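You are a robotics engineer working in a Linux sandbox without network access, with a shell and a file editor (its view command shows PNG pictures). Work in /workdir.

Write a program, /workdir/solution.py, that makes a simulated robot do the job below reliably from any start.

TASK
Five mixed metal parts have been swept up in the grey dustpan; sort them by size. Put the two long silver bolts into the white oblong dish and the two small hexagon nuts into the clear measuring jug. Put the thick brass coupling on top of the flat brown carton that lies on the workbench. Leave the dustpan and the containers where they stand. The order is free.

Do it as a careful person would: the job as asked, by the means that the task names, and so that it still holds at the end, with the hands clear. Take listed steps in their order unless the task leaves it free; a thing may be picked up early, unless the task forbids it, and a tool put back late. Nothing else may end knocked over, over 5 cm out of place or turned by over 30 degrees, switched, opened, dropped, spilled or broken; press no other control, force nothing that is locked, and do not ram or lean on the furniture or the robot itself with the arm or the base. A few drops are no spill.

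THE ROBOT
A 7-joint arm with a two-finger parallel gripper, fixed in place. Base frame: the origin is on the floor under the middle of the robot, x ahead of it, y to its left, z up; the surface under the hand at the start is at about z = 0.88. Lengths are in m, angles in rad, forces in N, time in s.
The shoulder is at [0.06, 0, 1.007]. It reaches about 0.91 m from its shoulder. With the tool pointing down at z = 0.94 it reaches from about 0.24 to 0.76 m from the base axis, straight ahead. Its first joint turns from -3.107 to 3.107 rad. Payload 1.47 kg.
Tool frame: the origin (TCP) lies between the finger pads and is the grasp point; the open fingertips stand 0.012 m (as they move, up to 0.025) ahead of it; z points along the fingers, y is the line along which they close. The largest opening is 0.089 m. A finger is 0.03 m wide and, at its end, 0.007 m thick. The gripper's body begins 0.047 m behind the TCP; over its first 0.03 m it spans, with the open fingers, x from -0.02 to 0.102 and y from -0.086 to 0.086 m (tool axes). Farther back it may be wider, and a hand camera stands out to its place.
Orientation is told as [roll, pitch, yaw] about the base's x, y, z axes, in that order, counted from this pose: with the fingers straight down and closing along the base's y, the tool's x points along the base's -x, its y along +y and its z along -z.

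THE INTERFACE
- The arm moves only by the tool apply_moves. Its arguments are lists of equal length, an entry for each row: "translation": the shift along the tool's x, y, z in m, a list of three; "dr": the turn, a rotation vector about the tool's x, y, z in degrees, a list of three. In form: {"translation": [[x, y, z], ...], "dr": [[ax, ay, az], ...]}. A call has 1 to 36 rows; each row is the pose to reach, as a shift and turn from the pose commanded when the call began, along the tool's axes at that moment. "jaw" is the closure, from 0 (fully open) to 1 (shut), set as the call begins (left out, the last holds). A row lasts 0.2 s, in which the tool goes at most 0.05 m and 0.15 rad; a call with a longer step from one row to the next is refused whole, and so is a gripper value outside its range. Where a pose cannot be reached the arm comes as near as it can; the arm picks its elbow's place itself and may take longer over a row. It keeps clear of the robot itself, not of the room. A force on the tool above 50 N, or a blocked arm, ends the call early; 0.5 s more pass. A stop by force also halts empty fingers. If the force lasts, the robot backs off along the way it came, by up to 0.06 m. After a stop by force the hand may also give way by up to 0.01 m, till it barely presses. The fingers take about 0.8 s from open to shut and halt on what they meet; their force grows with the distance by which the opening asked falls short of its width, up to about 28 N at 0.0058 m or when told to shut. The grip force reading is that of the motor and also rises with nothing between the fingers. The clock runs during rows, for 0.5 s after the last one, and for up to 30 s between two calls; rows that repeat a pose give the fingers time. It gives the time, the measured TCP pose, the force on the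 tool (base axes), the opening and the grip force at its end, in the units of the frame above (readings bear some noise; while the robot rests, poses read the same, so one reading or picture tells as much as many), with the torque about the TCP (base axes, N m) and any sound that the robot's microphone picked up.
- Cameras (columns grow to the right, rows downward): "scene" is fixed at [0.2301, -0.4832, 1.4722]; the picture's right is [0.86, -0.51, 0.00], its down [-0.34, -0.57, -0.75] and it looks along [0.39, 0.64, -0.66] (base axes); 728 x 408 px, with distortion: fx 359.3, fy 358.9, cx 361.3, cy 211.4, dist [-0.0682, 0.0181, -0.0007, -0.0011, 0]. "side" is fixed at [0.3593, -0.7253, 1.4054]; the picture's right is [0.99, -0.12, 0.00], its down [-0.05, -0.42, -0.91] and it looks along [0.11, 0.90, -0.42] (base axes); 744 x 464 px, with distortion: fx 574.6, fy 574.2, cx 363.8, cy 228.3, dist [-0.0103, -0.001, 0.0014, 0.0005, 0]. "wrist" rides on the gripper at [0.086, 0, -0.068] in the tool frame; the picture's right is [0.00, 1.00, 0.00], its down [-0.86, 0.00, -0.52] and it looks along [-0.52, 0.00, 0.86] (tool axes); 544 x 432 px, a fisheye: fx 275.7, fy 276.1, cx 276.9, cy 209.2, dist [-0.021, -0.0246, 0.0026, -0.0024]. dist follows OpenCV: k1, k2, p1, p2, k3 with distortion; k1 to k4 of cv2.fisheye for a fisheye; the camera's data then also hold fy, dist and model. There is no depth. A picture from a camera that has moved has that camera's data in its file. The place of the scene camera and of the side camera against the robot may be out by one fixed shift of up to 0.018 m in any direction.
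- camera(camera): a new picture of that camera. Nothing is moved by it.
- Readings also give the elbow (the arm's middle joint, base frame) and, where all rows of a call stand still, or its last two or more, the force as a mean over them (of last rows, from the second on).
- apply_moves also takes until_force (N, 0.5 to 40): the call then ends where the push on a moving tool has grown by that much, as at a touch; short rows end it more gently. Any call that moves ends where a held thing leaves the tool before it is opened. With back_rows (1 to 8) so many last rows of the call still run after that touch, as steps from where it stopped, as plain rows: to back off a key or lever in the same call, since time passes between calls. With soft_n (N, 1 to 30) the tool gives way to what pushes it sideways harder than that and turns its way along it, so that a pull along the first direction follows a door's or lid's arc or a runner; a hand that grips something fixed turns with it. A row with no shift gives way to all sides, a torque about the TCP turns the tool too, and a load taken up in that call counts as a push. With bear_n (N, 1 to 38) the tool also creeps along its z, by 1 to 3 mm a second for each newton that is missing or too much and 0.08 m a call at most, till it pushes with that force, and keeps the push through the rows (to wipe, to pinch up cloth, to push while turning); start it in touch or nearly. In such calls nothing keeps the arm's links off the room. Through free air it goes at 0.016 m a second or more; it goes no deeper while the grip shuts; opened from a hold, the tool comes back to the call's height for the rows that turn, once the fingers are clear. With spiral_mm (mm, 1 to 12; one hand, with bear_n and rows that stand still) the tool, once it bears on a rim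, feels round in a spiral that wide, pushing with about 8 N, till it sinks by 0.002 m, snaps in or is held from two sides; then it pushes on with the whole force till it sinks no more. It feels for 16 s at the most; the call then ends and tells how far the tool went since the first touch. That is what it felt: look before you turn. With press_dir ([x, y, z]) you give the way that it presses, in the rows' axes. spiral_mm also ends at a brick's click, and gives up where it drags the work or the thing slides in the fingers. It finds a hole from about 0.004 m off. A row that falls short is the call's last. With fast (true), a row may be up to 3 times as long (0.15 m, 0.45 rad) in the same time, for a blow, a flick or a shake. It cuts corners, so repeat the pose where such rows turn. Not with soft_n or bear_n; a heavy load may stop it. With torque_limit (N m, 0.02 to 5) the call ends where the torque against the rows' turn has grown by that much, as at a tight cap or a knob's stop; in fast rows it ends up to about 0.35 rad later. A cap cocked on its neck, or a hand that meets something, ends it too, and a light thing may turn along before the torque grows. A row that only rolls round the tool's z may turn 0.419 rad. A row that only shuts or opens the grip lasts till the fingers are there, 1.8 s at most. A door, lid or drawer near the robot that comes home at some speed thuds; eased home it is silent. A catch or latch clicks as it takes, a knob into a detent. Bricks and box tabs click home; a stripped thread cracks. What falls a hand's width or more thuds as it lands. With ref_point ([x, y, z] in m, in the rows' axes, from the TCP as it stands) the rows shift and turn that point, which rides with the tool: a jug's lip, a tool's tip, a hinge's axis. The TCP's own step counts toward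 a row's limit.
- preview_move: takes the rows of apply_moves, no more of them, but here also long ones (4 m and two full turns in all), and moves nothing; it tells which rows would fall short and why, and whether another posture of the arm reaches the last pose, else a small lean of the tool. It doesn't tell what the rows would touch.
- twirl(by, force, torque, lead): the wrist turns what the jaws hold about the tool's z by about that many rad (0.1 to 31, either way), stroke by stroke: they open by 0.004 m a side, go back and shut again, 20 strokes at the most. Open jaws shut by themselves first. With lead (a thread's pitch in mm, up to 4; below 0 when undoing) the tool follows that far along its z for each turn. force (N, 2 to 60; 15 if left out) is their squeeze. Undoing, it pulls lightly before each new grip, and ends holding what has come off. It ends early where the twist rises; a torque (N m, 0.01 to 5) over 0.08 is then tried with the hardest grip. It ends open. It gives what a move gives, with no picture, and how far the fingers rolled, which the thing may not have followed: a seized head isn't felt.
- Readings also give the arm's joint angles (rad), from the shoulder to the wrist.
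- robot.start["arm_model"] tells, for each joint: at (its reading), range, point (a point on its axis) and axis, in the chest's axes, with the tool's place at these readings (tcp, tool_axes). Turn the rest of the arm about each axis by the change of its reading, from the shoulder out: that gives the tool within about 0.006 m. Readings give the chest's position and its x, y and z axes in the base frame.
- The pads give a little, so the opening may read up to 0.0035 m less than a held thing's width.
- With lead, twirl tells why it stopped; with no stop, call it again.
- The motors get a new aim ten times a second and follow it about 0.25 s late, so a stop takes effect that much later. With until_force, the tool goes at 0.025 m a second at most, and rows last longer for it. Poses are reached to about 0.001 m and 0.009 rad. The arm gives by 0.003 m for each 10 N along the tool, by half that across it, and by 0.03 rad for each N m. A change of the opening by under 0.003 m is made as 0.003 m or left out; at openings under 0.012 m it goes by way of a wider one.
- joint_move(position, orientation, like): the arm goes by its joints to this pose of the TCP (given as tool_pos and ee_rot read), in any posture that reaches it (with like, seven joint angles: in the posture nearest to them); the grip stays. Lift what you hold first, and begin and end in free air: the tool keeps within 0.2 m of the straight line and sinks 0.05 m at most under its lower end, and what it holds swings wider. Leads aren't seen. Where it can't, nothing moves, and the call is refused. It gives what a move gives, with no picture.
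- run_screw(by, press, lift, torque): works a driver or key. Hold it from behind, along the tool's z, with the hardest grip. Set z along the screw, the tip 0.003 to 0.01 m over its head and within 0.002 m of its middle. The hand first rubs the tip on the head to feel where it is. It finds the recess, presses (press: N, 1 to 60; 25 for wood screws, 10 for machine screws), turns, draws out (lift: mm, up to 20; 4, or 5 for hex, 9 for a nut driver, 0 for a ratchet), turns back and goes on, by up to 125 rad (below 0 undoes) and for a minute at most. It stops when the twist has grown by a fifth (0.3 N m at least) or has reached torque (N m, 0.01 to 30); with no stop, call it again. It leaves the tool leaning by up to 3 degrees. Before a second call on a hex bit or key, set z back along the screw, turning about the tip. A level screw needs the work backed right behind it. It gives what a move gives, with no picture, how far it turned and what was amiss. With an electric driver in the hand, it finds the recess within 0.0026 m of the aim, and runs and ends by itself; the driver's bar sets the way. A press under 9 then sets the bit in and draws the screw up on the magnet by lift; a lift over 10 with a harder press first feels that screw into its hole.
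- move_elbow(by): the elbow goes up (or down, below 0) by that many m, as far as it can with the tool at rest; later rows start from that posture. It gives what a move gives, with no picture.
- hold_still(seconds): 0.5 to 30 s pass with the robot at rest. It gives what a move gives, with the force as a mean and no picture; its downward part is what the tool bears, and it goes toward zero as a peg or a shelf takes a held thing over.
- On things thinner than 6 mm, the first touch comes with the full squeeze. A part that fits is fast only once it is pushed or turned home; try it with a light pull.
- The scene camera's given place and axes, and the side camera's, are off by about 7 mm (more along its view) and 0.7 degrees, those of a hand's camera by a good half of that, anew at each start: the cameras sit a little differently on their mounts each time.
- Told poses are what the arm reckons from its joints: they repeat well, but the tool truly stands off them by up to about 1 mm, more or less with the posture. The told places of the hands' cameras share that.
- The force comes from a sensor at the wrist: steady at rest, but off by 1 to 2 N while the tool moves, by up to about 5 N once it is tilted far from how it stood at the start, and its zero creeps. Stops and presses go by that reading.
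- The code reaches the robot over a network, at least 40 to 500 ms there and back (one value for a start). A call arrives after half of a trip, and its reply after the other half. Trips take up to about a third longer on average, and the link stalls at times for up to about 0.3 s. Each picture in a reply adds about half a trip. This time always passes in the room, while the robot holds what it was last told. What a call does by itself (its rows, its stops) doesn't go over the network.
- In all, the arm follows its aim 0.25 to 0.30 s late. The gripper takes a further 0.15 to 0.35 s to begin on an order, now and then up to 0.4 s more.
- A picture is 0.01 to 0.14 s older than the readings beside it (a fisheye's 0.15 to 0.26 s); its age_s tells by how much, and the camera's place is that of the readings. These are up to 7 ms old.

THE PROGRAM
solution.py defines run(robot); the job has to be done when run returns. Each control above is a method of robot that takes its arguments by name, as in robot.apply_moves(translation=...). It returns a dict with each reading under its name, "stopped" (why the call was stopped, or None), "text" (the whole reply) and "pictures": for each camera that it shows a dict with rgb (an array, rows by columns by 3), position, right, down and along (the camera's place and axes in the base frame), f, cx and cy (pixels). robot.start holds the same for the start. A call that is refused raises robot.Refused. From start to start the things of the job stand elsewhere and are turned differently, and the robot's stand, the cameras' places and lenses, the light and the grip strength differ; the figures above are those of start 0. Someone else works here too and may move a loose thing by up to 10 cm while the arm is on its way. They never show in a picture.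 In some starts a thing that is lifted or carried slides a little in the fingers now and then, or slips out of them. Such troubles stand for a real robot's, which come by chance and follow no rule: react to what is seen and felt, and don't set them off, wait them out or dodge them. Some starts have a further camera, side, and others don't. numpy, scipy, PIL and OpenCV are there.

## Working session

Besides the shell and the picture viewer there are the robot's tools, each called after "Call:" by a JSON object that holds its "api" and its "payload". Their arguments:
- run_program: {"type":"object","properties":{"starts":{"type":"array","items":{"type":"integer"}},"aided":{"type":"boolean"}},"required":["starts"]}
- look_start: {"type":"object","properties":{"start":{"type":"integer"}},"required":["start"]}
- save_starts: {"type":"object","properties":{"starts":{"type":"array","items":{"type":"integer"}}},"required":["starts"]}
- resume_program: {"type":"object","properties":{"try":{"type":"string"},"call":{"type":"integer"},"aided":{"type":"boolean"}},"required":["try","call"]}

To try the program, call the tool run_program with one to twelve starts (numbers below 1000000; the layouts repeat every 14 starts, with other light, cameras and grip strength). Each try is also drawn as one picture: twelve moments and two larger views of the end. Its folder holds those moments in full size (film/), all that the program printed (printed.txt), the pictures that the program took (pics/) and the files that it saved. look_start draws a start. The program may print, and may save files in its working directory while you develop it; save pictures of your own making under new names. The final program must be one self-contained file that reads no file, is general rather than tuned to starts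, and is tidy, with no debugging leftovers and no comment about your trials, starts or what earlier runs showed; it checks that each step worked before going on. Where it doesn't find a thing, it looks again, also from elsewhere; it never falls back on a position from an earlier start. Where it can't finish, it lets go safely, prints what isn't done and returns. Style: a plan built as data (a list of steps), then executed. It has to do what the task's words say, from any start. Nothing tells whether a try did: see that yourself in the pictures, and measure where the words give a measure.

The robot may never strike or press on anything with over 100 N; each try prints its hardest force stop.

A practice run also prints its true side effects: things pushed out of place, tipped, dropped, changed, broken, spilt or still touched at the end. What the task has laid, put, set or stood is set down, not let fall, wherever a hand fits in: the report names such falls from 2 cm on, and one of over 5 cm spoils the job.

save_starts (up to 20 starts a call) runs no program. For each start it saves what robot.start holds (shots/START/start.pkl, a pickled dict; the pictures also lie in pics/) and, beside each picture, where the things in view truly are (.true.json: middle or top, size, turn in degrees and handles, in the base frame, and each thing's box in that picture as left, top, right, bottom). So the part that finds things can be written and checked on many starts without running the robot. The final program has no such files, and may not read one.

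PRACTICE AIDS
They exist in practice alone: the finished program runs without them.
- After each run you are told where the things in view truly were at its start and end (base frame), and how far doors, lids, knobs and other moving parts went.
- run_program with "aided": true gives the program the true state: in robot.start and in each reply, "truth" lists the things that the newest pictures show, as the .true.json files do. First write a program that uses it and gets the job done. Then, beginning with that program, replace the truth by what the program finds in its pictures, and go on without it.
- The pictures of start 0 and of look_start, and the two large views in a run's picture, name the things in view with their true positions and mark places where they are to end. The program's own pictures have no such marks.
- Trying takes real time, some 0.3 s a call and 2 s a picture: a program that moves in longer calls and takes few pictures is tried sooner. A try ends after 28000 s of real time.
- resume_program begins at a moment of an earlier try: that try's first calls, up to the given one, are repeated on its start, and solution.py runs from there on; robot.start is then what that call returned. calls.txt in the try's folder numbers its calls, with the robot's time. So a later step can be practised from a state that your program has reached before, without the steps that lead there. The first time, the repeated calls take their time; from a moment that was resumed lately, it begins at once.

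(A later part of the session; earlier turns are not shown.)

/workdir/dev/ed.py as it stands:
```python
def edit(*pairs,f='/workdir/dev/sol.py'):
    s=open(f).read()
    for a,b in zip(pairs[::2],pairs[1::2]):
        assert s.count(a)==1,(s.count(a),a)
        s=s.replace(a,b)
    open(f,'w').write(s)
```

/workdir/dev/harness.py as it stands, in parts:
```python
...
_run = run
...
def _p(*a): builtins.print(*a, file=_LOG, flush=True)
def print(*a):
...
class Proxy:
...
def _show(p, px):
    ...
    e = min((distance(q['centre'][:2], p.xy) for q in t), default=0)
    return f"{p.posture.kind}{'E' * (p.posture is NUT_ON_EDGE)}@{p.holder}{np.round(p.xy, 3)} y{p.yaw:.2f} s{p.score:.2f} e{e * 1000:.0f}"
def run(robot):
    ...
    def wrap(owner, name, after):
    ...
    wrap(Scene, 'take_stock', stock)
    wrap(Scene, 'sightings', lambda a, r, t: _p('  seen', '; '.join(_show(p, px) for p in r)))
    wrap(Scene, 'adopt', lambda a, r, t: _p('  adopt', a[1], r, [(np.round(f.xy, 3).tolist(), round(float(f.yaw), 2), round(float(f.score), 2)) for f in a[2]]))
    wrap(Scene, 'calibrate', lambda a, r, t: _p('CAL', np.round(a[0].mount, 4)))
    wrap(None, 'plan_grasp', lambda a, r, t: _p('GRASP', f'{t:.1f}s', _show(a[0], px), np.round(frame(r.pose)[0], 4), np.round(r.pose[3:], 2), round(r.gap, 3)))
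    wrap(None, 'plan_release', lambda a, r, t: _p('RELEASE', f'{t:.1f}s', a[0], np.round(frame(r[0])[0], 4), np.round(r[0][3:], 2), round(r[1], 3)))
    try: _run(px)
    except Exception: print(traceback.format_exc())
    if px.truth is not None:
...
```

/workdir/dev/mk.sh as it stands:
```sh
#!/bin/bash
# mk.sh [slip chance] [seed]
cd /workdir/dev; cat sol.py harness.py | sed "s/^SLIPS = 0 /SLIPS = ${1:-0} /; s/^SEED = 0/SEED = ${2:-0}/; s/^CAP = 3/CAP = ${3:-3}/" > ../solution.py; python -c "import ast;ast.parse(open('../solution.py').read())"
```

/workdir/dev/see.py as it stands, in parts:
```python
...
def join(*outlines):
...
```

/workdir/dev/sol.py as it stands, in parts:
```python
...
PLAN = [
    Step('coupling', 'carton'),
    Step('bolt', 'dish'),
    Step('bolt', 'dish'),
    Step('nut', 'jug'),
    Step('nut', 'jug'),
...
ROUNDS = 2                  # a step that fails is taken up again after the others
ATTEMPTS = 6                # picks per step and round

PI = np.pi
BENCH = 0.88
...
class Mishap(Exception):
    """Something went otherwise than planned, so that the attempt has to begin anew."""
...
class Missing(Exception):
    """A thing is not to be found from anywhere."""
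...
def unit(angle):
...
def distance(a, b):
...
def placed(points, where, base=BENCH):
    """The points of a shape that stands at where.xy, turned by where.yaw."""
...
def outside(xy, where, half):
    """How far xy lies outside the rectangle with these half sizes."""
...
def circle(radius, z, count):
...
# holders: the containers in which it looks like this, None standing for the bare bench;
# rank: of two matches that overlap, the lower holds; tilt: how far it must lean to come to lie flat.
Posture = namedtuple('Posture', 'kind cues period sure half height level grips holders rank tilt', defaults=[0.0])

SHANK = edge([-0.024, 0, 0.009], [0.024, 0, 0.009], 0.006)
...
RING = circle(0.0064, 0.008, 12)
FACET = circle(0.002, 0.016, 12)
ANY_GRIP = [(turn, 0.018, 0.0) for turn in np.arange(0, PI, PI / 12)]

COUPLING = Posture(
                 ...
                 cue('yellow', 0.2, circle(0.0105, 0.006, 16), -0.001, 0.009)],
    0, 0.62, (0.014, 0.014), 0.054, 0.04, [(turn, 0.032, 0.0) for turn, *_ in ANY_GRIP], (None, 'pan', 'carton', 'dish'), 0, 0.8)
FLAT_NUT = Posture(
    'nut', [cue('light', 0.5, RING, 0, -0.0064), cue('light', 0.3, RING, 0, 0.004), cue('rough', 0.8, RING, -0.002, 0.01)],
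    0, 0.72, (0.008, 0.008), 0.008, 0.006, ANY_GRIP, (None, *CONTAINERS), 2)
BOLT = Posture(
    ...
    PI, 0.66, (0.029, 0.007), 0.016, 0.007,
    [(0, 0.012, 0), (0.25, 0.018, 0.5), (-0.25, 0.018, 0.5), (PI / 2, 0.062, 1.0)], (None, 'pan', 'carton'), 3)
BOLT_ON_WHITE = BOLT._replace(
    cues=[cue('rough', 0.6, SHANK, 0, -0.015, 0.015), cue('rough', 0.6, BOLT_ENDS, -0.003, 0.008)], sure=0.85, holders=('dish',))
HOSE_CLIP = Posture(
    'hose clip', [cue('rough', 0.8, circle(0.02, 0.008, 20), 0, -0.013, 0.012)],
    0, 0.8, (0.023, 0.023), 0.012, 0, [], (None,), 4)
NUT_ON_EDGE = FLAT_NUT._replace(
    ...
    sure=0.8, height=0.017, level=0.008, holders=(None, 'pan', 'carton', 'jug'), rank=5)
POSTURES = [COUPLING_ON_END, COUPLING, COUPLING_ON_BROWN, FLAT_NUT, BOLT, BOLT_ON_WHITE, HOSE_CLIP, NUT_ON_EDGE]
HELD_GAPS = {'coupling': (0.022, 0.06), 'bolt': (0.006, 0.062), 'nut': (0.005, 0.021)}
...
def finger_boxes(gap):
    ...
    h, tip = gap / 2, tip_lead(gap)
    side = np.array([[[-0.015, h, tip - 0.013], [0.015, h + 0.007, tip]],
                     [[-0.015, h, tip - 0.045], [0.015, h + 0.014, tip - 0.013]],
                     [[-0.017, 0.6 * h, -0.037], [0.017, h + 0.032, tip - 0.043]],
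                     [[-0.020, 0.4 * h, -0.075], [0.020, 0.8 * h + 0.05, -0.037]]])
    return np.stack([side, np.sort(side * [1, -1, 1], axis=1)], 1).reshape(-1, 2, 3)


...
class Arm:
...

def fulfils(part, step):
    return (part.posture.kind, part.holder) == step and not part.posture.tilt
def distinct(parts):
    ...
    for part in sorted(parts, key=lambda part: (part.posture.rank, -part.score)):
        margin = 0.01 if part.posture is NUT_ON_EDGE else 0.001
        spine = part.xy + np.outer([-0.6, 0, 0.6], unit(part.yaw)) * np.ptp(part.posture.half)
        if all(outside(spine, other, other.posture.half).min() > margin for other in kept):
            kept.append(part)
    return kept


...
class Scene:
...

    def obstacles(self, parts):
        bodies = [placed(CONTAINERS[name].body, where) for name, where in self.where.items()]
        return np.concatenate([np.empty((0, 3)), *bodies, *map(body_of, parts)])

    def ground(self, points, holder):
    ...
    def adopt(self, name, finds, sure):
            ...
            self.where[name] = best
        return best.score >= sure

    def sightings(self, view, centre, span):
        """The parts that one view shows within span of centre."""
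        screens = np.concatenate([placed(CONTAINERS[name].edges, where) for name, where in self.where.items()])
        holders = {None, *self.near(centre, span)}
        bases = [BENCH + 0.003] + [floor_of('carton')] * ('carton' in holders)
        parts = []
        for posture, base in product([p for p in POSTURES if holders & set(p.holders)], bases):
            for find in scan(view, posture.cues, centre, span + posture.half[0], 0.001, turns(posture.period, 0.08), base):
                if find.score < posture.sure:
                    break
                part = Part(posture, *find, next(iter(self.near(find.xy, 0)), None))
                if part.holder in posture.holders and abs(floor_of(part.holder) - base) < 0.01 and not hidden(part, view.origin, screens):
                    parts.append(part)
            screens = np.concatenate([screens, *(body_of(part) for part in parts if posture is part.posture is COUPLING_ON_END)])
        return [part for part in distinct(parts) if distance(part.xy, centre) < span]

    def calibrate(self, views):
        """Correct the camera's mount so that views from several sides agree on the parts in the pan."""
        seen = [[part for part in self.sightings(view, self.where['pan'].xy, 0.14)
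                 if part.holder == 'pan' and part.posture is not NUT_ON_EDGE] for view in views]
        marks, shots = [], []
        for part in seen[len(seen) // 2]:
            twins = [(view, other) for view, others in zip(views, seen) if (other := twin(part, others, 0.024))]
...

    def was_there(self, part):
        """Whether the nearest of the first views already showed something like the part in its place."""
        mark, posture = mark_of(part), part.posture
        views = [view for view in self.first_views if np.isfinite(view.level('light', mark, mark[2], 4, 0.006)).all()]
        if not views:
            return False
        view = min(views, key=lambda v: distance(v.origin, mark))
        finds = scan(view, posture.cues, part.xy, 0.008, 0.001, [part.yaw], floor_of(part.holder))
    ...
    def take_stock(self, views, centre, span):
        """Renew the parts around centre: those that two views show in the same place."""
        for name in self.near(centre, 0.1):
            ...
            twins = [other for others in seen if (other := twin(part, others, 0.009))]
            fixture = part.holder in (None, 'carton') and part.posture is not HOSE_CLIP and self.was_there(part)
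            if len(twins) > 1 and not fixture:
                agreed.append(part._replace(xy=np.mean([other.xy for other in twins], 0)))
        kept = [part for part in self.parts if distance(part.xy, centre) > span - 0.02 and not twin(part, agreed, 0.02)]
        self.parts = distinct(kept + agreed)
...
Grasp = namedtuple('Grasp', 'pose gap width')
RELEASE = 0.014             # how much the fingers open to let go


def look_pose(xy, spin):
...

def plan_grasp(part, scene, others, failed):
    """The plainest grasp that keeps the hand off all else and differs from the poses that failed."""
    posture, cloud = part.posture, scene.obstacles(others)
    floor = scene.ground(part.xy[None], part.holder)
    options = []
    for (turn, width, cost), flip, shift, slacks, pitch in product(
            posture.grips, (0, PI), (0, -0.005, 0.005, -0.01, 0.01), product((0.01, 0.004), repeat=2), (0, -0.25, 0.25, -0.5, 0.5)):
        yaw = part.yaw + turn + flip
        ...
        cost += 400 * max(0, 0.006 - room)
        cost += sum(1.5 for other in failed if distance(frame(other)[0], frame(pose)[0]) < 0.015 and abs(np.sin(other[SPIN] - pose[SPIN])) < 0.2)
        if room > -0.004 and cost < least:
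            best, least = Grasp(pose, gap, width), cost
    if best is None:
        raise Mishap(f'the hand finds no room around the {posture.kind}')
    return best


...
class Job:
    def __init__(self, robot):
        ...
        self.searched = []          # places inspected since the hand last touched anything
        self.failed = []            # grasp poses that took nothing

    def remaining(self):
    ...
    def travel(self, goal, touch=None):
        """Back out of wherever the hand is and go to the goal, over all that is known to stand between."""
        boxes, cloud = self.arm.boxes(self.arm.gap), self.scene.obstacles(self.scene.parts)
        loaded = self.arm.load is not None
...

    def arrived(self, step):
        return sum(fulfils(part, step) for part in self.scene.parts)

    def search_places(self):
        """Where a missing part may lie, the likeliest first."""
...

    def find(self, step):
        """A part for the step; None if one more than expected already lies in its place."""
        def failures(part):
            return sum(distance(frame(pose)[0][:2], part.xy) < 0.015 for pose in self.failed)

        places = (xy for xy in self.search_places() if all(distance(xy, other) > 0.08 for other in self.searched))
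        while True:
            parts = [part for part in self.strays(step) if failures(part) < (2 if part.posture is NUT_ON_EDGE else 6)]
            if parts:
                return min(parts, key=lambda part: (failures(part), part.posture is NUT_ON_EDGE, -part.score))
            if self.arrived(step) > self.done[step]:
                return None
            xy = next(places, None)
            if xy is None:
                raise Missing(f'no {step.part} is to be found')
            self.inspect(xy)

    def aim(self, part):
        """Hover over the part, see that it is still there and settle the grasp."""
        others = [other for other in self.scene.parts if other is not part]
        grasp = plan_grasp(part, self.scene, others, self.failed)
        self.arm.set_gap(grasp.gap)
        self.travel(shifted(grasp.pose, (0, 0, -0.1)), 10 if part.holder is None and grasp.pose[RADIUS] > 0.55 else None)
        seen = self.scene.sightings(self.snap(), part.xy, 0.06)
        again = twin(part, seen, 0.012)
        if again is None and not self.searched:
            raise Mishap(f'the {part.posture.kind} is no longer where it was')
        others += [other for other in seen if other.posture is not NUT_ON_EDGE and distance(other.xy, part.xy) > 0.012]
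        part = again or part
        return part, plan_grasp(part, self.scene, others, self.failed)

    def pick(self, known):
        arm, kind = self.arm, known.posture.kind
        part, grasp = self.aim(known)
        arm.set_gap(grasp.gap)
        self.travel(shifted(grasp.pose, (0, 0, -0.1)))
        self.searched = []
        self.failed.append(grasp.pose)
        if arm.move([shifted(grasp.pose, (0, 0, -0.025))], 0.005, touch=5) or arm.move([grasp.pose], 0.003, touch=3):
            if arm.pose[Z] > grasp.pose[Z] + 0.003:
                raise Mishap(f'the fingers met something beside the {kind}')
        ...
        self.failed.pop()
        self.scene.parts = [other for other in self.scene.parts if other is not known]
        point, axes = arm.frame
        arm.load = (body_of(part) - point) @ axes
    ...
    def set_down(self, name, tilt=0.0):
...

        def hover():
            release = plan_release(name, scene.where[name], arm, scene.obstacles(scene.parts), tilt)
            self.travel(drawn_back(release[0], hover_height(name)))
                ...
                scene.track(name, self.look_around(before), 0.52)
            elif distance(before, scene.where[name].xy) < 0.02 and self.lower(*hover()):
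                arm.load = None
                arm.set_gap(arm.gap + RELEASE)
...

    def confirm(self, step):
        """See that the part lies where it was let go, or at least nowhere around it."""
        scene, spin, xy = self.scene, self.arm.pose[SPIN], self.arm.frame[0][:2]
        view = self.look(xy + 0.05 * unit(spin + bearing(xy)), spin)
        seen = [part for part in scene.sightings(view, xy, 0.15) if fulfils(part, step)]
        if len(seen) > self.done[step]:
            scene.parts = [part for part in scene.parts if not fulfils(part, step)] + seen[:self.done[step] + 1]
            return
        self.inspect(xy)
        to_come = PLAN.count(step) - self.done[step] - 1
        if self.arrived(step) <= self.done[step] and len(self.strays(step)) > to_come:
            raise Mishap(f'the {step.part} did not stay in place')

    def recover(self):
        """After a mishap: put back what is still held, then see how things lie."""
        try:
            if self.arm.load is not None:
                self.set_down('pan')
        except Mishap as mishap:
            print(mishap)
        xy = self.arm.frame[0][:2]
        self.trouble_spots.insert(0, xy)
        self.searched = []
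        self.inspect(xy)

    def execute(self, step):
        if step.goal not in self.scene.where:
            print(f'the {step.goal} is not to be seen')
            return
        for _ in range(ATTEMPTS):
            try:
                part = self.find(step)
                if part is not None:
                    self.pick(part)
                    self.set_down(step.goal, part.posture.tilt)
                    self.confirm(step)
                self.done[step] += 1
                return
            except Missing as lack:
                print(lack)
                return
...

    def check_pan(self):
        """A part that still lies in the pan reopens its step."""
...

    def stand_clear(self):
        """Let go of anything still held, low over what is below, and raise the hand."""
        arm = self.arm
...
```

```bash
cd /workdir/dev && cp sol.py sol_v1.py && cat > p2.py <<'EOF'
from ed import edit
edit(
"ATTEMPTS = 6                # picks per step and round",
"ATTEMPTS = 8                # per step and round",

"""# rank: of two matches that overlap, the lower holds; tilt: how far it must lean to come to lie flat.
Posture = namedtuple('Posture', 'kind cues period sure half height level grips holders rank tilt', defaults=[0.0])
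""",
"""# rank: of two matches that overlap, the lower holds; tilt: how far it must lean to come to lie flat;
# views: how many views have to agree on it.
Posture = namedtuple('Posture', 'kind cues period sure half height level grips holders rank tilt views', defaults=[0.0, 2])


def any_grip(width):
    return [(turn, width, 0.0) for turn in np.arange(0, PI, PI / 12)]

""",

"""FACET = circle(0.002, 0.016, 12)
ANY_GRIP = [(turn, 0.018, 0.0) for turn in np.arange(0, PI, PI / 12)]
""",
"""FACET = circle(0.002, 0.016, 12)
BOLT_TIP = circle(0.002, 0.057, 12)
""",
"0.054, 0.04, [(turn, 0.032, 0.0) for turn, *_ in ANY_GRIP], (None,", "0.054, 0.04, any_grip(0.032), (None,",
"0.006, ANY_GRIP, (None, *CONTAINERS), 2)", "0.006, any_grip(0.018), (None, *CONTAINERS), 2)",

"HOSE_CLIP = Posture(",
"""BOLT_ON_END = Posture(
    'bolt', [cue('light', 0.3, BOLT_TIP, 0, 0.006), cue('rough', 0.8, BOLT_TIP, 0.002, 0.014),
             cue('rough', 0.8, circle(0.007, 0.006, 12), 0, 0.009)],
    0, 0.8, (0.008, 0.008), 0.058, 0.04, any_grip(0.012), (None, 'pan', 'carton'), 1.5, 0.8, 3)
HOSE_CLIP = Posture(""",
"FLAT_NUT, BOLT, BOLT_ON_WHITE, HOSE_CLIP", "FLAT_NUT, BOLT, BOLT_ON_WHITE, BOLT_ON_END, HOSE_CLIP",

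"""    side = np.array([[[-0.015, h, tip - 0.013], [0.015, h + 0.007, tip]],
                     [[-0.015, h, tip - 0.045], [0.015, h + 0.014, tip - 0.013]],
                     [[-0.017, 0.6 * h, -0.037], [0.017, h + 0.032, tip - 0.043]],
""",
"""    side = np.array([[[-0.015, h, tip - 0.011], [0.015, h + 0.007, tip]],
                     [[-0.015, h, tip - 0.045], [0.015, h + 0.014, tip - 0.011]],
                     [[-0.017, 0.6 * h, tip - 0.05], [0.017, h + 0.023, tip - 0.042]],
                     [[-0.017, 0.6 * h, -0.039], [0.017, h + 0.032, tip - 0.05]],
""",

"""        margin = 0.01 if part.posture is NUT_ON_EDGE else 0.001
        spine = part.xy + np.outer([-0.6, 0, 0.6], unit(part.yaw)) * np.ptp(part.posture.half)
        if all(outside(spine, other, other.posture.half).min() > margin for other in kept):
            kept.append(part)
""",
"""        spine = part.xy + np.outer([-0.6, 0, 0.6], unit(part.yaw)) * np.ptp(part.posture.half)
        margins = [0.01 if part.posture is NUT_ON_EDGE and other.posture is not HOSE_CLIP else 0.001 for other in kept]
        if all(outside(spine, other, other.posture.half).min() > margin for other, margin in zip(kept, margins)):
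            kept.append(part)
""",

"""    def obstacles(self, parts):
        bodies = [placed(CONTAINERS[name].body, where) for name, where in self.where.items()]
        return np.concatenate([np.empty((0, 3)), *bodies, *map(body_of, parts)])
""",
"""    def obstacles(self, but=None):
        bodies = [placed(CONTAINERS[name].body, where) for name, where in self.where.items()]
        return np.concatenate([np.empty((0, 3)), *bodies, *(body_of(part) for part in self.parts if part is not but)])

    def replace(self, old, *new):
        self.parts = [part for part in self.parts if part is not old] + list(new)
""",

"""        \"\"\"The parts that one view shows within span of centre.\"\"\"
""",
"""        \"\"\"What one view shows within span of centre; a thing may match more than one posture.\"\"\"
""",
"""            for find in scan(view, posture.cues, centre, span + posture.half[0], 0.001, turns(posture.period, 0.08), base):
                if find.score < posture.sure:
                    break
                part = Part(posture, *find, next(iter(self.near(find.xy, 0)), None))
                if part.holder in posture.holders and abs(floor_of(part.holder) - base) < 0.01 and not hidden(part, view.origin, screens):
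                    parts.append(part)
            screens = np.concatenate([screens, *(body_of(part) for part in parts if posture is part.posture is COUPLING_ON_END)])
        return [part for part in distinct(parts) if distance(part.xy, centre) < span]
""",
"""            matches = []
            for find in scan(view, posture.cues, centre, span + posture.half[0], 0.001, turns(posture.period, 0.08), base):
                if find.score < posture.sure:
                    break
                part = Part(posture, *find, next(iter(self.near(find.xy, 0)), None))
                rise, sight = floor_of(part.holder) - base, view.origin - mark_of(part)
                if part.holder in posture.holders and abs(rise) < 0.01 and not hidden(part, view.origin, screens):
                    matches.append(part._replace(xy=part.xy + sight[:2] * rise / sight[2]))
            parts += distinct(matches)
        return parts
""",
"""        seen = [[part for part in self.sightings(view, self.where['pan'].xy, 0.14)
                 if part.holder == 'pan' and part.posture is not NUT_ON_EDGE] for view in views]
""",
"""        seen = [distinct(part for part in self.sightings(view, self.where['pan'].xy, 0.14)
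                         if part.holder == 'pan' and lies_flat(part)) for view in views]
""",
"""def fulfils(part, step):""",
"""def lies_flat(part):
    return not part.posture.tilt and part.posture is not NUT_ON_EDGE


def fulfils(part, step):""",
"those that two views show in the same place", "those that several views show in the same place",
"""            fixture = part.holder in (None, 'carton') and part.posture is not HOSE_CLIP and self.was_there(part)
            if len(twins) > 1 and not fixture:
                agreed.append(part._replace(xy=np.mean([other.xy for other in twins], 0)))
""",
"""            if len(twins) >= part.posture.views and not self.is_fixture(part):
                agreed.append(part._replace(xy=np.mean([other.xy for other in twins], 0)))
        agreed = [part for part in distinct(agreed) if distance(part.xy, centre) < span]
""",
"""    def was_there(self, part):
        \"\"\"Whether the nearest of the first views already showed something like the part in its place.\"\"\"
        mark, posture = mark_of(part), part.posture
        views = [view for view in self.first_views if np.isfinite(view.level('light', mark, mark[2], 4, 0.006)).all()]
        if not views:
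            return False
""",
"""    def is_fixture(self, part):
        \"\"\"Whether a supposed stray is something else, which the nearest of the first views already showed there.\"\"\"
        mark, posture = mark_of(part), part.posture
        views = [view for view in self.first_views if np.isfinite(view.level('light', mark, mark[2], 4, 0.006)).all()]
        if not views or part.holder not in (None, 'carton') or posture is HOSE_CLIP:
            return False
""",

"""def plan_grasp(part, scene, others, failed):
    \"\"\"The plainest grasp that keeps the hand off all else and differs from the poses that failed.\"\"\"
    posture, cloud = part.posture, scene.obstacles(others)
""",
"""def plan_grasp(part, scene, failed):
    \"\"\"The plainest grasp that keeps the hand off all else and differs from the poses that failed, or None.\"\"\"
    posture, cloud = part.posture, scene.obstacles(but=part)
""",
"""    if best is None:
        raise Mishap(f'the hand finds no room around the {posture.kind}')
    return best
""",
"""    return best


def plan_nudge(part, scene):
    \"\"\"Poses between which the shut fingertips, set on top of the part, drag it toward the open.\"\"\"
    cloud, body = scene.obstacles(but=part), body_of(part)
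    close = cloud[distance(cloud[:, :2], part.xy) < 0.15, :2]

    def room_gained(way):
        return sum(distance(close, (body[:, :2] + share * NUDGE * way)[:, None]).min(initial=0.1) for share in (0.25, 0.5, 1))

    way = max(unit(turns(2 * PI, PI / 8)), key=room_gained)
    top = np.r_[part.xy, body[:, 2].max()]
    best, least = None, np.inf
    for yaw, lean, toward in product(turns(2 * PI, PI / 8), (0, 0.2, 0.4, 0.6), unit(turns(2 * PI, PI / 4))):
        axes = attitude(yaw, lean * toward)
        start = pose_of(top - axes @ [0, 0, tip_lead(0)], axes)
        end = pose_of(frame(start)[0] + [*NUDGE * way, 0], axes)
        room = min(clearance(pose, hand_boxes(0), cloud) for pose in (start, end))
        cost = 2 * lean + 3 * abs(axes[2, 0]) + 300 * max(0, 0.008 - room) + 0.3 * abs(axes[:2, 1] @ way)
        if room > 0 and cost < least and all(map(reachable, (start, end, shifted(start, (0, 0, -0.1))))):
            best, least = (start, end), cost
    return best
""",
"RELEASE = 0.014             # how much the fingers open to let go\n",
"RELEASE = 0.014             # how much the fingers open to let go\nNUDGE = 0.035               # how far a part is dragged out of a tight spot\n",
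"self.arm.boxes(self.arm.gap), self.scene.obstacles(self.scene.parts)", "self.arm.boxes(self.arm.gap), self.scene.obstacles()",
"arm, scene.obstacles(scene.parts), tilt)", "arm, scene.obstacles(), tilt)",
"""        self.failed = []            # grasp poses that took nothing
""",
"""        self.failed = []            # poses in which the hand tried for a part without taking it
        self.laid = []              # where the hand has set parts down
""",
)
s=open('sol.py').read()
a=s.index("    def arrived(self, step):"); b=s.index("    def search_places(self):")
s=s[:a]+'''    def arrived(self, step, parts=None):
        """The parts that fulfil the step, first those that lie where the hand set one down."""
        there = [part for part in (self.scene.parts if parts is None else parts) if fulfils(part, step)]
        return sorted(there, key=lambda part: min((distance(part.xy, spot) for spot in self.laid), default=0))

    def failures(self, part):
        return sum(distance(spot, part.xy) < 0.015 for spot, _ in self.failed)

'''+s[b:]
a=s.index("    def find(self, step):"); b=s.index("        arm.set_gap(grasp.gap)\n        self.travel(shifted(grasp.pose, (0, 0, -0.1)))\n")
s=s[:a]+'''    def find(self, step):
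        """A part for the step; None if one has fallen into its place and cannot be set down anew."""
        places = (xy for xy in self.search_places() if all(distance(xy, other) > 0.08 for other in self.searched))
        while True:
            parts = [part for part in self.strays(step) if self.failures(part) < (2 if part.posture is NUT_ON_EDGE else 8)]
            if parts:
                return min(parts, key=lambda part: (self.failures(part), part.posture is NUT_ON_EDGE, -part.score))
            if fallen := self.arrived(step)[self.done[step]:]:
                return fallen[-1] if step.goal != 'jug' and self.failures(fallen[-1]) < 2 else None
            xy = next(places, None)
            if xy is None:
                raise Missing(f'no {step.part} is to be found')
            self.inspect(xy)

    def hover(self, part, pose):
        """Go over the part and return it as it is seen from there."""
        self.travel(shifted(pose, (0, 0, -0.1)), 10 if part.holder is None and pose[RADIUS] > 0.55 else None)
        again = twin(part, self.scene.sightings(self.snap(), part.xy, 0.03), 0.012)
        if again is None and not self.searched:
            raise Mishap(f'the {part.posture.kind} is no longer where it was')
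        self.scene.replace(part, again or part)
        return again or part

    def nudge(self, part):
        """Drag a part out of a spot in which it cannot be gripped."""
        arm, stroke = self.arm, plan_nudge(part, self.scene)
        if stroke:
            arm.set_gap(0)
            stroke = plan_nudge(self.hover(part, stroke[0]), self.scene)
        self.failed.append((part.xy, None))
        if not stroke:
            raise Mishap(f'the hand finds no room around the {part.posture.kind}')
        start, end = stroke
        self.travel(shifted(start, (0, 0, -0.1)))
        self.searched = []
        if not arm.move([shifted(start, (0, 0, -0.015))], 0.005, touch=4) and arm.move([shifted(start, up=-0.008)], 0.0015, touch=3):
            arm.move([arm.pose + end - start - [0, 0, 0.001, 0, 0, 0]], 0.004, touch=8)
        self.inspect(part.xy)

    def pick(self, part, grasp):
        arm, kind = self.arm, part.posture.kind
        arm.set_gap(grasp.gap)
        part = self.hover(part, grasp.pose)
        grasp = plan_grasp(part, self.scene, self.failed) or grasp
'''+s[b:]
open('sol.py','w').write(s)
edit(
"self.failed.append(grasp.pose)", "self.failed.append((part.xy, grasp.pose))",
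"# poses in which the hand tried for a part without taking it", "# place of the part and grasp pose, if any, of each go that took nothing",
"        self.scene.parts = [other for other in self.scene.parts if other is not known]\n", "        self.scene.replace(part)\n",
"        cost += sum(1.5 for other in failed if distance(frame(other)[0], frame(pose)[0]) < 0.015 and abs(np.sin(other[SPIN] - pose[SPIN])) < 0.2)\n",
"        cost += sum(1.5 for spin in tried if abs(np.sin(spin - pose[SPIN])) < 0.2)\n",
"""    floor = scene.ground(part.xy[None], part.holder)
    options = []
""",
"""    floor = scene.ground(part.xy[None], part.holder)
    tried = [pose[SPIN] for spot, pose in failed if pose is not None and distance(spot, part.xy) < 0.015]
    options = []
""",
"""        def hover():
            release""", """        def approach():
            release""",
"            hover()\n", "            approach()\n",
"self.lower(*hover()):\n", "self.lower(*approach()):\n                self.laid.append(arm.frame[0][:2])\n",
)
s=open('sol.py').read()
a=s.index("    def confirm(self, step):"); b=s.index("    def check_pan(self):")
s=s[:a]+'''    def confirm(self, step):
        """Whether the part lies where it belongs, or at least nowhere around it."""
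        scene, spin, xy = self.scene, self.arm.pose[SPIN], self.arm.frame[0][:2]
        before = max(self.done[step], len(self.arrived(step)))
        view = self.look(xy + 0.05 * unit(spin + bearing(xy)), spin)
        seen = self.arrived(step, distinct(scene.sightings(view, xy, 0.15)))
        if len(seen) > before:
            scene.parts = [part for part in scene.parts if not fulfils(part, step)] + seen[:before + 1]
            return True
        self.inspect(xy)
        to_come = PLAN.count(step) - self.done[step] - 1
        return len(self.arrived(step)) > self.done[step] or len(self.strays(step)) <= to_come

    def attempt(self, step):
        """One go at a step; whether it is done thereby."""
        part = self.find(step)
        if part is None:
            return True
        grasp = plan_grasp(part, self.scene, self.failed)
        if grasp is None or self.failures(part) % 3 == 2:
            self.nudge(part)
            return False
        self.pick(part, grasp)
        if part.posture.tilt and step.goal != 'carton':
            self.set_down('carton', part.posture.tilt)
            self.review()
            return False
        self.set_down(step.goal, part.posture.tilt)
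        return self.confirm(step)

    def put_back(self):
        if self.arm.load is not None:
            self.set_down('pan')

    def let_go(self):
        """Lay anything still held on what is below."""
        arm = self.arm
        if arm.load is not None:
            arm.move([np.r_[arm.pose[:Z], BENCH + 0.02, arm.pose[SPIN:]]], 0.003, touch=3)
            arm.load = None
            arm.set_gap(arm.gap + RELEASE)

    def review(self):
        """See how things lie around the hand."""
        xy = self.arm.frame[0][:2]
        self.trouble_spots.insert(0, xy)
        self.searched = []
        self.inspect(xy)

    def stand_clear(self):
        self.travel(np.array([0.4, self.arm.pose[BEARING], 1.2, PI, 0.2, 0]))

    def execute(self, step):
        if step.goal not in self.scene.where:
            print(f'the {step.goal} is not to be seen')
            return
        for _ in range(ATTEMPTS):
            try:
                if self.attempt(step):
                    self.done[step] += 1
                    return
            except Missing as lack:
                print(lack)
                return
            except Mishap as mishap:
                print(f'{step.part}: {mishap}')
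                each(self.put_back, self.let_go, self.review)

'''+s[b:]
a=s.index('''    def stand_clear(self):
        """Let go of anything''')
s=s[:a]+'''    def work(self):
        self.survey()
        for _ in range(ROUNDS):
            for step in self.remaining():
                self.execute(step)
            self.check_pan()
            if not self.remaining():
                return


def each(*actions):
    """Run the actions in turn, even if one goes wrong."""
    for action in actions:
        try:
            action()
        except Mishap as mishap:
            print(mishap)


def run(robot):
    job = Job(robot)
    each(job.work, job.let_go, job.stand_clear)
    for step in job.remaining():
        print(f'NOT DONE: {step.part} to the {step.goal}')
    if not job.remaining():
        print('all five parts are sorted')
'''
open('sol.py','w').write(s)
edit("_p('GRASP', f'{t:.1f}s', _show(a[0], px), np.round(frame(r.pose)[0], 4), np.round(r.pose[3:], 2), round(r.gap, 3)))",
"_p('GRASP', f'{t:.1f}s', _show(a[0], px), r and (np.round(frame(r.pose)[0], 4), np.round(r.pose[3:], 2), round(r.gap, 3))))\n    wrap(None, 'plan_nudge', lambda a, r, t: _p('NUDGE', f'{t:.1f}s', _show(a[0], px), r and (np.round(frame(r[0])[0], 4), np.round(frame(r[1])[0], 4), np.round(r[0][3:], 2))))",
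"{'E' * (p.posture is NUT_ON_EDGE)}", "{'E' * (not lies_flat(p))}",
"wrap(Scene, 'sightings', lambda a, r, t: _p('  seen', '; '.join(_show(p, px) for p in r)))",
"wrap(Scene, 'sightings', lambda a, r, t: _p('  seen', f'{t:.1f}s', '; '.join(_show(p, px) for p in r if p.posture is not NUT_ON_EDGE or p in distinct(r)[:0] or any(p is q for q in distinct(r)))))",
f='/workdir/dev/harness.py')
EOF
python p2.py && python -c "import sol" && python -m pyflakes sol.py; wc sol.py; cat rep.py show.sh; cat ev.py | head -60; cat util.py
```

```text
 1052  5846 48826 sol.py
import sys,glob,pickle,numpy as np,re
np.set_printoptions(precision=2,suppress=True,linewidth=200)
for run in sorted(glob.glob(f'../runs/{sys.argv[1]}_*'),key=lambda r:int(r.split('start')[1])):
    J=pickle.load(open(run+'/S.pkl','rb'))['J']
    L=open(run+'/log.txt').read().split('\n')
    print(run[8:],'j3',J[:,2].min().round(2),J[:,2].max().round(2),'j2',J[:,1].min().round(2),J[:,1].max().round(2),'j5',abs(J[:,4]).max().round(2),'j7',abs(J[:,6]).max().round(2),'elbow zmin',J[:,9].min().round(2),
      'cpu',max([float(x) for l in L for x in re.findall(r'^[A-Z]+ ([\d.]+)s',l)]), 'inspects',sum(l.startswith('STOCK') for l in L))
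    n=0
    for l in L:
        if l[:1].isdigit(): n=l.split()[0]
        if l.startswith(('PRINT','FAKE')) and 'all five' not in l and 'JUDGE ok' not in l or 'stopped' in l and 'changed by' not in l and 'left the' not in l: print('   ',n,l[:150])
#!/bin/bash
# show.sh run from to [grep -v pattern]
sed 's/ J \[.*//; s/the force on the tool changed by as much a*s*/TOUCH/; s/<execute//' ../runs/$1/log.txt | awk "/^$2 /,/^$3 /" | grep -v "${4:-look_around\|adopt\|seen\|aim<pick}" | cut -c1-${5:-220}
from util import loadlog,glob,Rot,R0,sheet,pickle
from sol import *
NAMES={'dish':'soaking dish','jug':'measuring jug','carton':'water panel carton','pan':'dustpan','coupling':'brass coupling','bolt':'bolt','nut':'nut'}
def view(l,mount=None): return View(l['pic'],np.array(l['pos']),Rot.from_euler('xyz',l['rot']).as_matrix()@R0,hand_boxes(l['gap']),np.zeros(6) if mount is None else mount)
def true(T,k):
    t=T[NAMES[k]]; y=np.radians(t['yaw']); return np.array(t['centre'][:2])+{'jug':-.015,'pan':.064}.get(k,0)*unit(y),y
import json,cv2,numpy as np,pickle,glob
from scipy.spatial.transform import Rotation as Rot
R0=np.diag([-1.,1,-1])
def load(path):
    p=json.load(open(path.replace('.png','.json')))
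    p={k:(np.array(v) if isinstance(v,list) else v) for k,v in p.items()}
    p['rgb']=cv2.imread(path)[:,:,::-1].copy(); return p
def project(p,P):
    P=np.asarray(P,float); d=P-p['position']
    x,y,z=d@p['right'],d@p['down'],d@p['along']; k=p['dist']
    if p['model']=='fisheye':
        r=np.hypot(x,y)+1e-12; t=np.arctan2(r,z); t2=t*t
        s=t*(1+t2*(k[0]+t2*(k[1]+t2*(k[2]+t2*k[3]))))/r
        u,v=x*s,y*s
    else:
        x,y=x/z,y/z; r2=x*x+y*y; s=1+r2*(k[0]+r2*(k[1]+r2*k[4]))
        u=x*s+2*k[2]*x*y+k[3]*(r2+2*x*x); v=y*s+k[2]*(r2+2*y*y)+2*k[3]*x*y
    return np.stack([p['f']*u+p['cx'],p['fy']*v+p['cy']],-1)
def plane(p,o,a,b,ra,rb,res):
    A,B=np.meshgrid(np.arange(ra[0],ra[1],res),np.arange(rb[0],rb[1],res))
    uv=project(p,np.array(o)+A[...,None]*np.array(a)+B[...,None]*np.array(b)).astype('f4')
    return cv2.remap(p['rgb'][:,:,::-1],uv[...,0],uv[...,1],cv2.INTER_CUBIC)
def grid(im,ra,rb,res,step=0.02):
    o=im.copy()
    for a in np.arange(np.ceil(ra[0]/step)*step,ra[1],step):
        x=int(round((a-ra[0])/res)); cv2.line(o,(x,0),(x,o.shape[0]),(0,255,255),1); cv2.putText(im,f'{a*100:.0f}',(x+2,12),0,.4,(0,0,255))
    for b in np.arange(np.ceil(rb[0]/step)*step,rb[1],step):
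        y=int(round((b-rb[0])/res)); cv2.line(o,(0,y),(o.shape[1],y),(0,255,255),1); cv2.putText(im,f'{b*100:.0f}',(2,y-2),0,.4,(0,0,255))
    return cv2.addWeighted(im,.75,o,.25,0)
def rays(p,uv):
    uv=np.array(uv,float).reshape(-1,1,2); K=np.array([[p['f'],0,p['cx']],[0,p['fy'],p['cy']],[0,0,1]])
    n=(cv2.fisheye.undistortPoints(uv,K,p['dist']) if p['model']=='fisheye' else cv2.undistortPoints(uv,K,p['dist'])).reshape(-1,2)
    return n[:,:1]*p['right']+n[:,1:]*p['down']+p['along']
def back(p,uv,z):
    d=rays(p,uv); return p['position']+d*((z-p['position'][2])/d[:,2])[:,None]
def loadlog(run):
    log,T=pickle.load(open(f'{run}/log.pkl','rb'))
    for l in log:
        if l['pic']['rgb'].ndim<3: l['pic']['rgb']=cv2.imdecode(l['pic']['rgb'],1)
        l['run']=run
    return log,T
def sheet(ims,n,f):
    while len(ims)%n: ims.append(np.zeros_like(ims[0]))
    cv2.imwrite(f,np.vstack([np.hstack(ims[i:i+n]) for i in range(0,len(ims),n)]))
python3.13: No module named pyflakes
```

```bash
cd /workdir/dev && cat > p3.py <<'EOF'
from ed import edit
edit("(None, *CONTAINERS), 2)","(None, *CONTAINERS), 3)",
"(None, 'pan', 'carton'), 3)","(None, 'pan', 'carton'), 4)",
"(None, 'pan', 'carton'), 1.5, 0.8, 3)","(None, 'pan', 'carton'), 2, 0.8, 3)",
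"[], (None,), 4)","[], (None,), 5)","rank=5)","rank=6)")
edit("    try: _run(px)\n",
"""    if robot.start['time'] > 1:
        f0 = Scene.is_fixture
        Scene.is_fixture = lambda s, p: f0(s, p) and not any(t['name'].split()[-1] == p.posture.kind and distance(t['centre'][:2], p.xy) < .02 for t in px.truth or [])
        i0 = Job.__init__
        def init(s, r):
            i0(s, r); s.trouble_spots = [np.array(t['centre'][:2]) for t in robot.start['truth'] if t['name'].split()[-1] in HELD_GAPS and t['centre'][2] < .92][:0] + [np.array(robot.start['tool_pos'][:2])]
        Job.__init__ = init
    try: _run(px)
""",f='/workdir/dev/harness.py')
EOF
python p3.py && ./mk.sh 0 0 3; ./show.sh 014_start14 196 212 | cut -c1-200; ./show.sh 014_start20 96 108 | cut -c1-200
```

```text
GRASP 0.0s bolt@pan[0.409 0.111] y2.16 s0.82 e7 [0.4089 0.1109 0.91  ] [1.85 0.   0.  ] 0.032
199 apply travel<pick 4 {} [0.4094, 0.1102, 1.0097] [1.85 0.   0.  ]  [-0.5, 0.0, -0.4] 0.032 591.1
200 apply pick 15 {'until_force': 5} [0.4082, 0.1113, 0.9356] [1.85 0.   0.  ]  [-0.4, -0.1, 0.0] 0.032 595.0
201 apply pick 9 {'until_force': 3} [0.409, 0.1103, 0.9095] [ 1.85 -0.   -0.  ]  [-0.4, 0.0, -0.2] 0.032 597.6
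202 apply pick 1 {'jaw': 1.0} [0.4091, 0.1103, 0.9097] [ 1.85 -0.   -0.  ]  [-0.4, -0.2, -0.3] 0.01 599.2
RELEASE 1.7s dish [0.6802 0.1334 0.909 ] [2.17 0.   0.  ] 0.0
203 apply travel<set_down 3 {} [0.4091, 0.1108, 0.9797] [ 1.85 -0.   -0.  ]  [-0.2, 0.1, -1.0] 0.01 602.5
204 apply travel<set_down 3 {'jaw': np.float64(0.75)} [0.4452, 0.1167, 0.9793] [ 1.87 -0.01 -0.  ]  [-0.1, 0.1, -0.4] 0.0225 604.3
205 apply travel<set_down 1 {'jaw': 0.66} [0.4451, 0.1165, 0.9794] [ 1.87 -0.   -0.  ]  [-0.4, -0.1, -0.3] 0.0305 605.8
206 apply travel<set_down 1 {'jaw': 1} [0.445, 0.1165, 0.9794] [ 1.87 -0.   -0.  ]  [-0.4, 0.0, -0.4] 0.0 607.5
FAKE SLIP
PRINT bolt: the part slipped from the fingers
PRINT bolt: the bolt is no longer where it was
STOCK 4.9s coupling@carton[-0.009  0.721] y2.24 s0.70 e1; nut@pan[0.166 0.4  ] y0.00 s0.97 e1; nut@pan[0.249 0.373] y0.00 s0.96 e1; bolt@dish[0.569 0.456] y2.08 s0.97 e2; bolt@pan[0.221 0.402] y2.08 s
GRASP 0.0s bolt@pan[0.221 0.402] y2.08 s0.81 e2 [0.2212 0.4022 0.91  ] [4.03 0.   0.  ] 0.032
PRINT bolt: the hand finds no room around the bolt
```

Call:
{"api": "resume_program", "payload": {"try": "014_start14", "call": 206, "aided": true}}

```text
start 14: the program ran to its end; ended at 975 s after 137 calls; force stops 0; side effects: none; picture: runs/016_start14/film.png
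truly, at the start (base frame, m): bolt middle [0.431, 0.12, 0.892], turned -90.0 degrees; soaking dish middle [0.672, 0.144, 0.922], turned -133.0 degrees; bolt middle [0.311, 0.12, 0.892], turned -90.0 degrees; nut middle [0.391, 0.07, 0.888], turned -90.0 degrees; measuring jug middle [0.571, -0.218, 0.952], turned -78.0 degrees; nut middle [0.361, 0.14, 0.888], turned -90.0 degrees; brass coupling middle [0.341, 0.07, 0.898], turned -90.0 degrees; water panel carton middle [0.502, 0.53, 0.905], turned 0.0 degrees; dustpan middle [0.371, 0.158, 0.912], turned -90.0 degrees; hose clip middle [0.271, -0.13, 0.886], turned -90.0 degrees
truly, at the end (base frame, m): bolt middle [0.664, 0.123, 0.89], turned 137.0 degrees; soaking dish middle [0.672, 0.144, 0.922], turned -133.0 degrees; bolt middle [0.631, 0.091, 0.889], turned -43.0 degrees; nut middle [0.573, -0.172, 0.888], turned 131.0 degrees; measuring jug middle [0.571, -0.218, 0.952], turned -78.0 degrees; nut middle [0.567, -0.199, 0.888], turned -111.0 degrees; brass coupling middle [0.461, 0.493, 0.943], turned 1.0 degrees; water panel carton middle [0.502, 0.53, 0.905], turned 0.0 degrees; carton flap middle [0.328, 0.53, 0.904], turned to -0.0 degrees (shut 0.0, open 170.0)
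truly, parts that move: humidity dial turns from 0 (shut) to 270 (open) degrees: 0 at the start, 0 to 0 on the way, 0 at the end; power switch turns from 0 (shut) to 70 (open) degrees: 0 at the start, 0 to 0 on the way, 0 at the end; blower switch turns from 0 (shut) to 70 (open) degrees: 0 at the start, 0 to 0 on the way, 0 at the end; water valve lever turns from 0 (shut) to 90 (open) degrees: 0 at the start, 0 to 0 on the way, 0 at the end; carton flap turns from 0 (shut) to 170 (open) degrees: -0 at the start, -0 to -0 on the way, -0 at the end
JUDGE ok
calls 131 pics 35 time 965.5 fake 0
```

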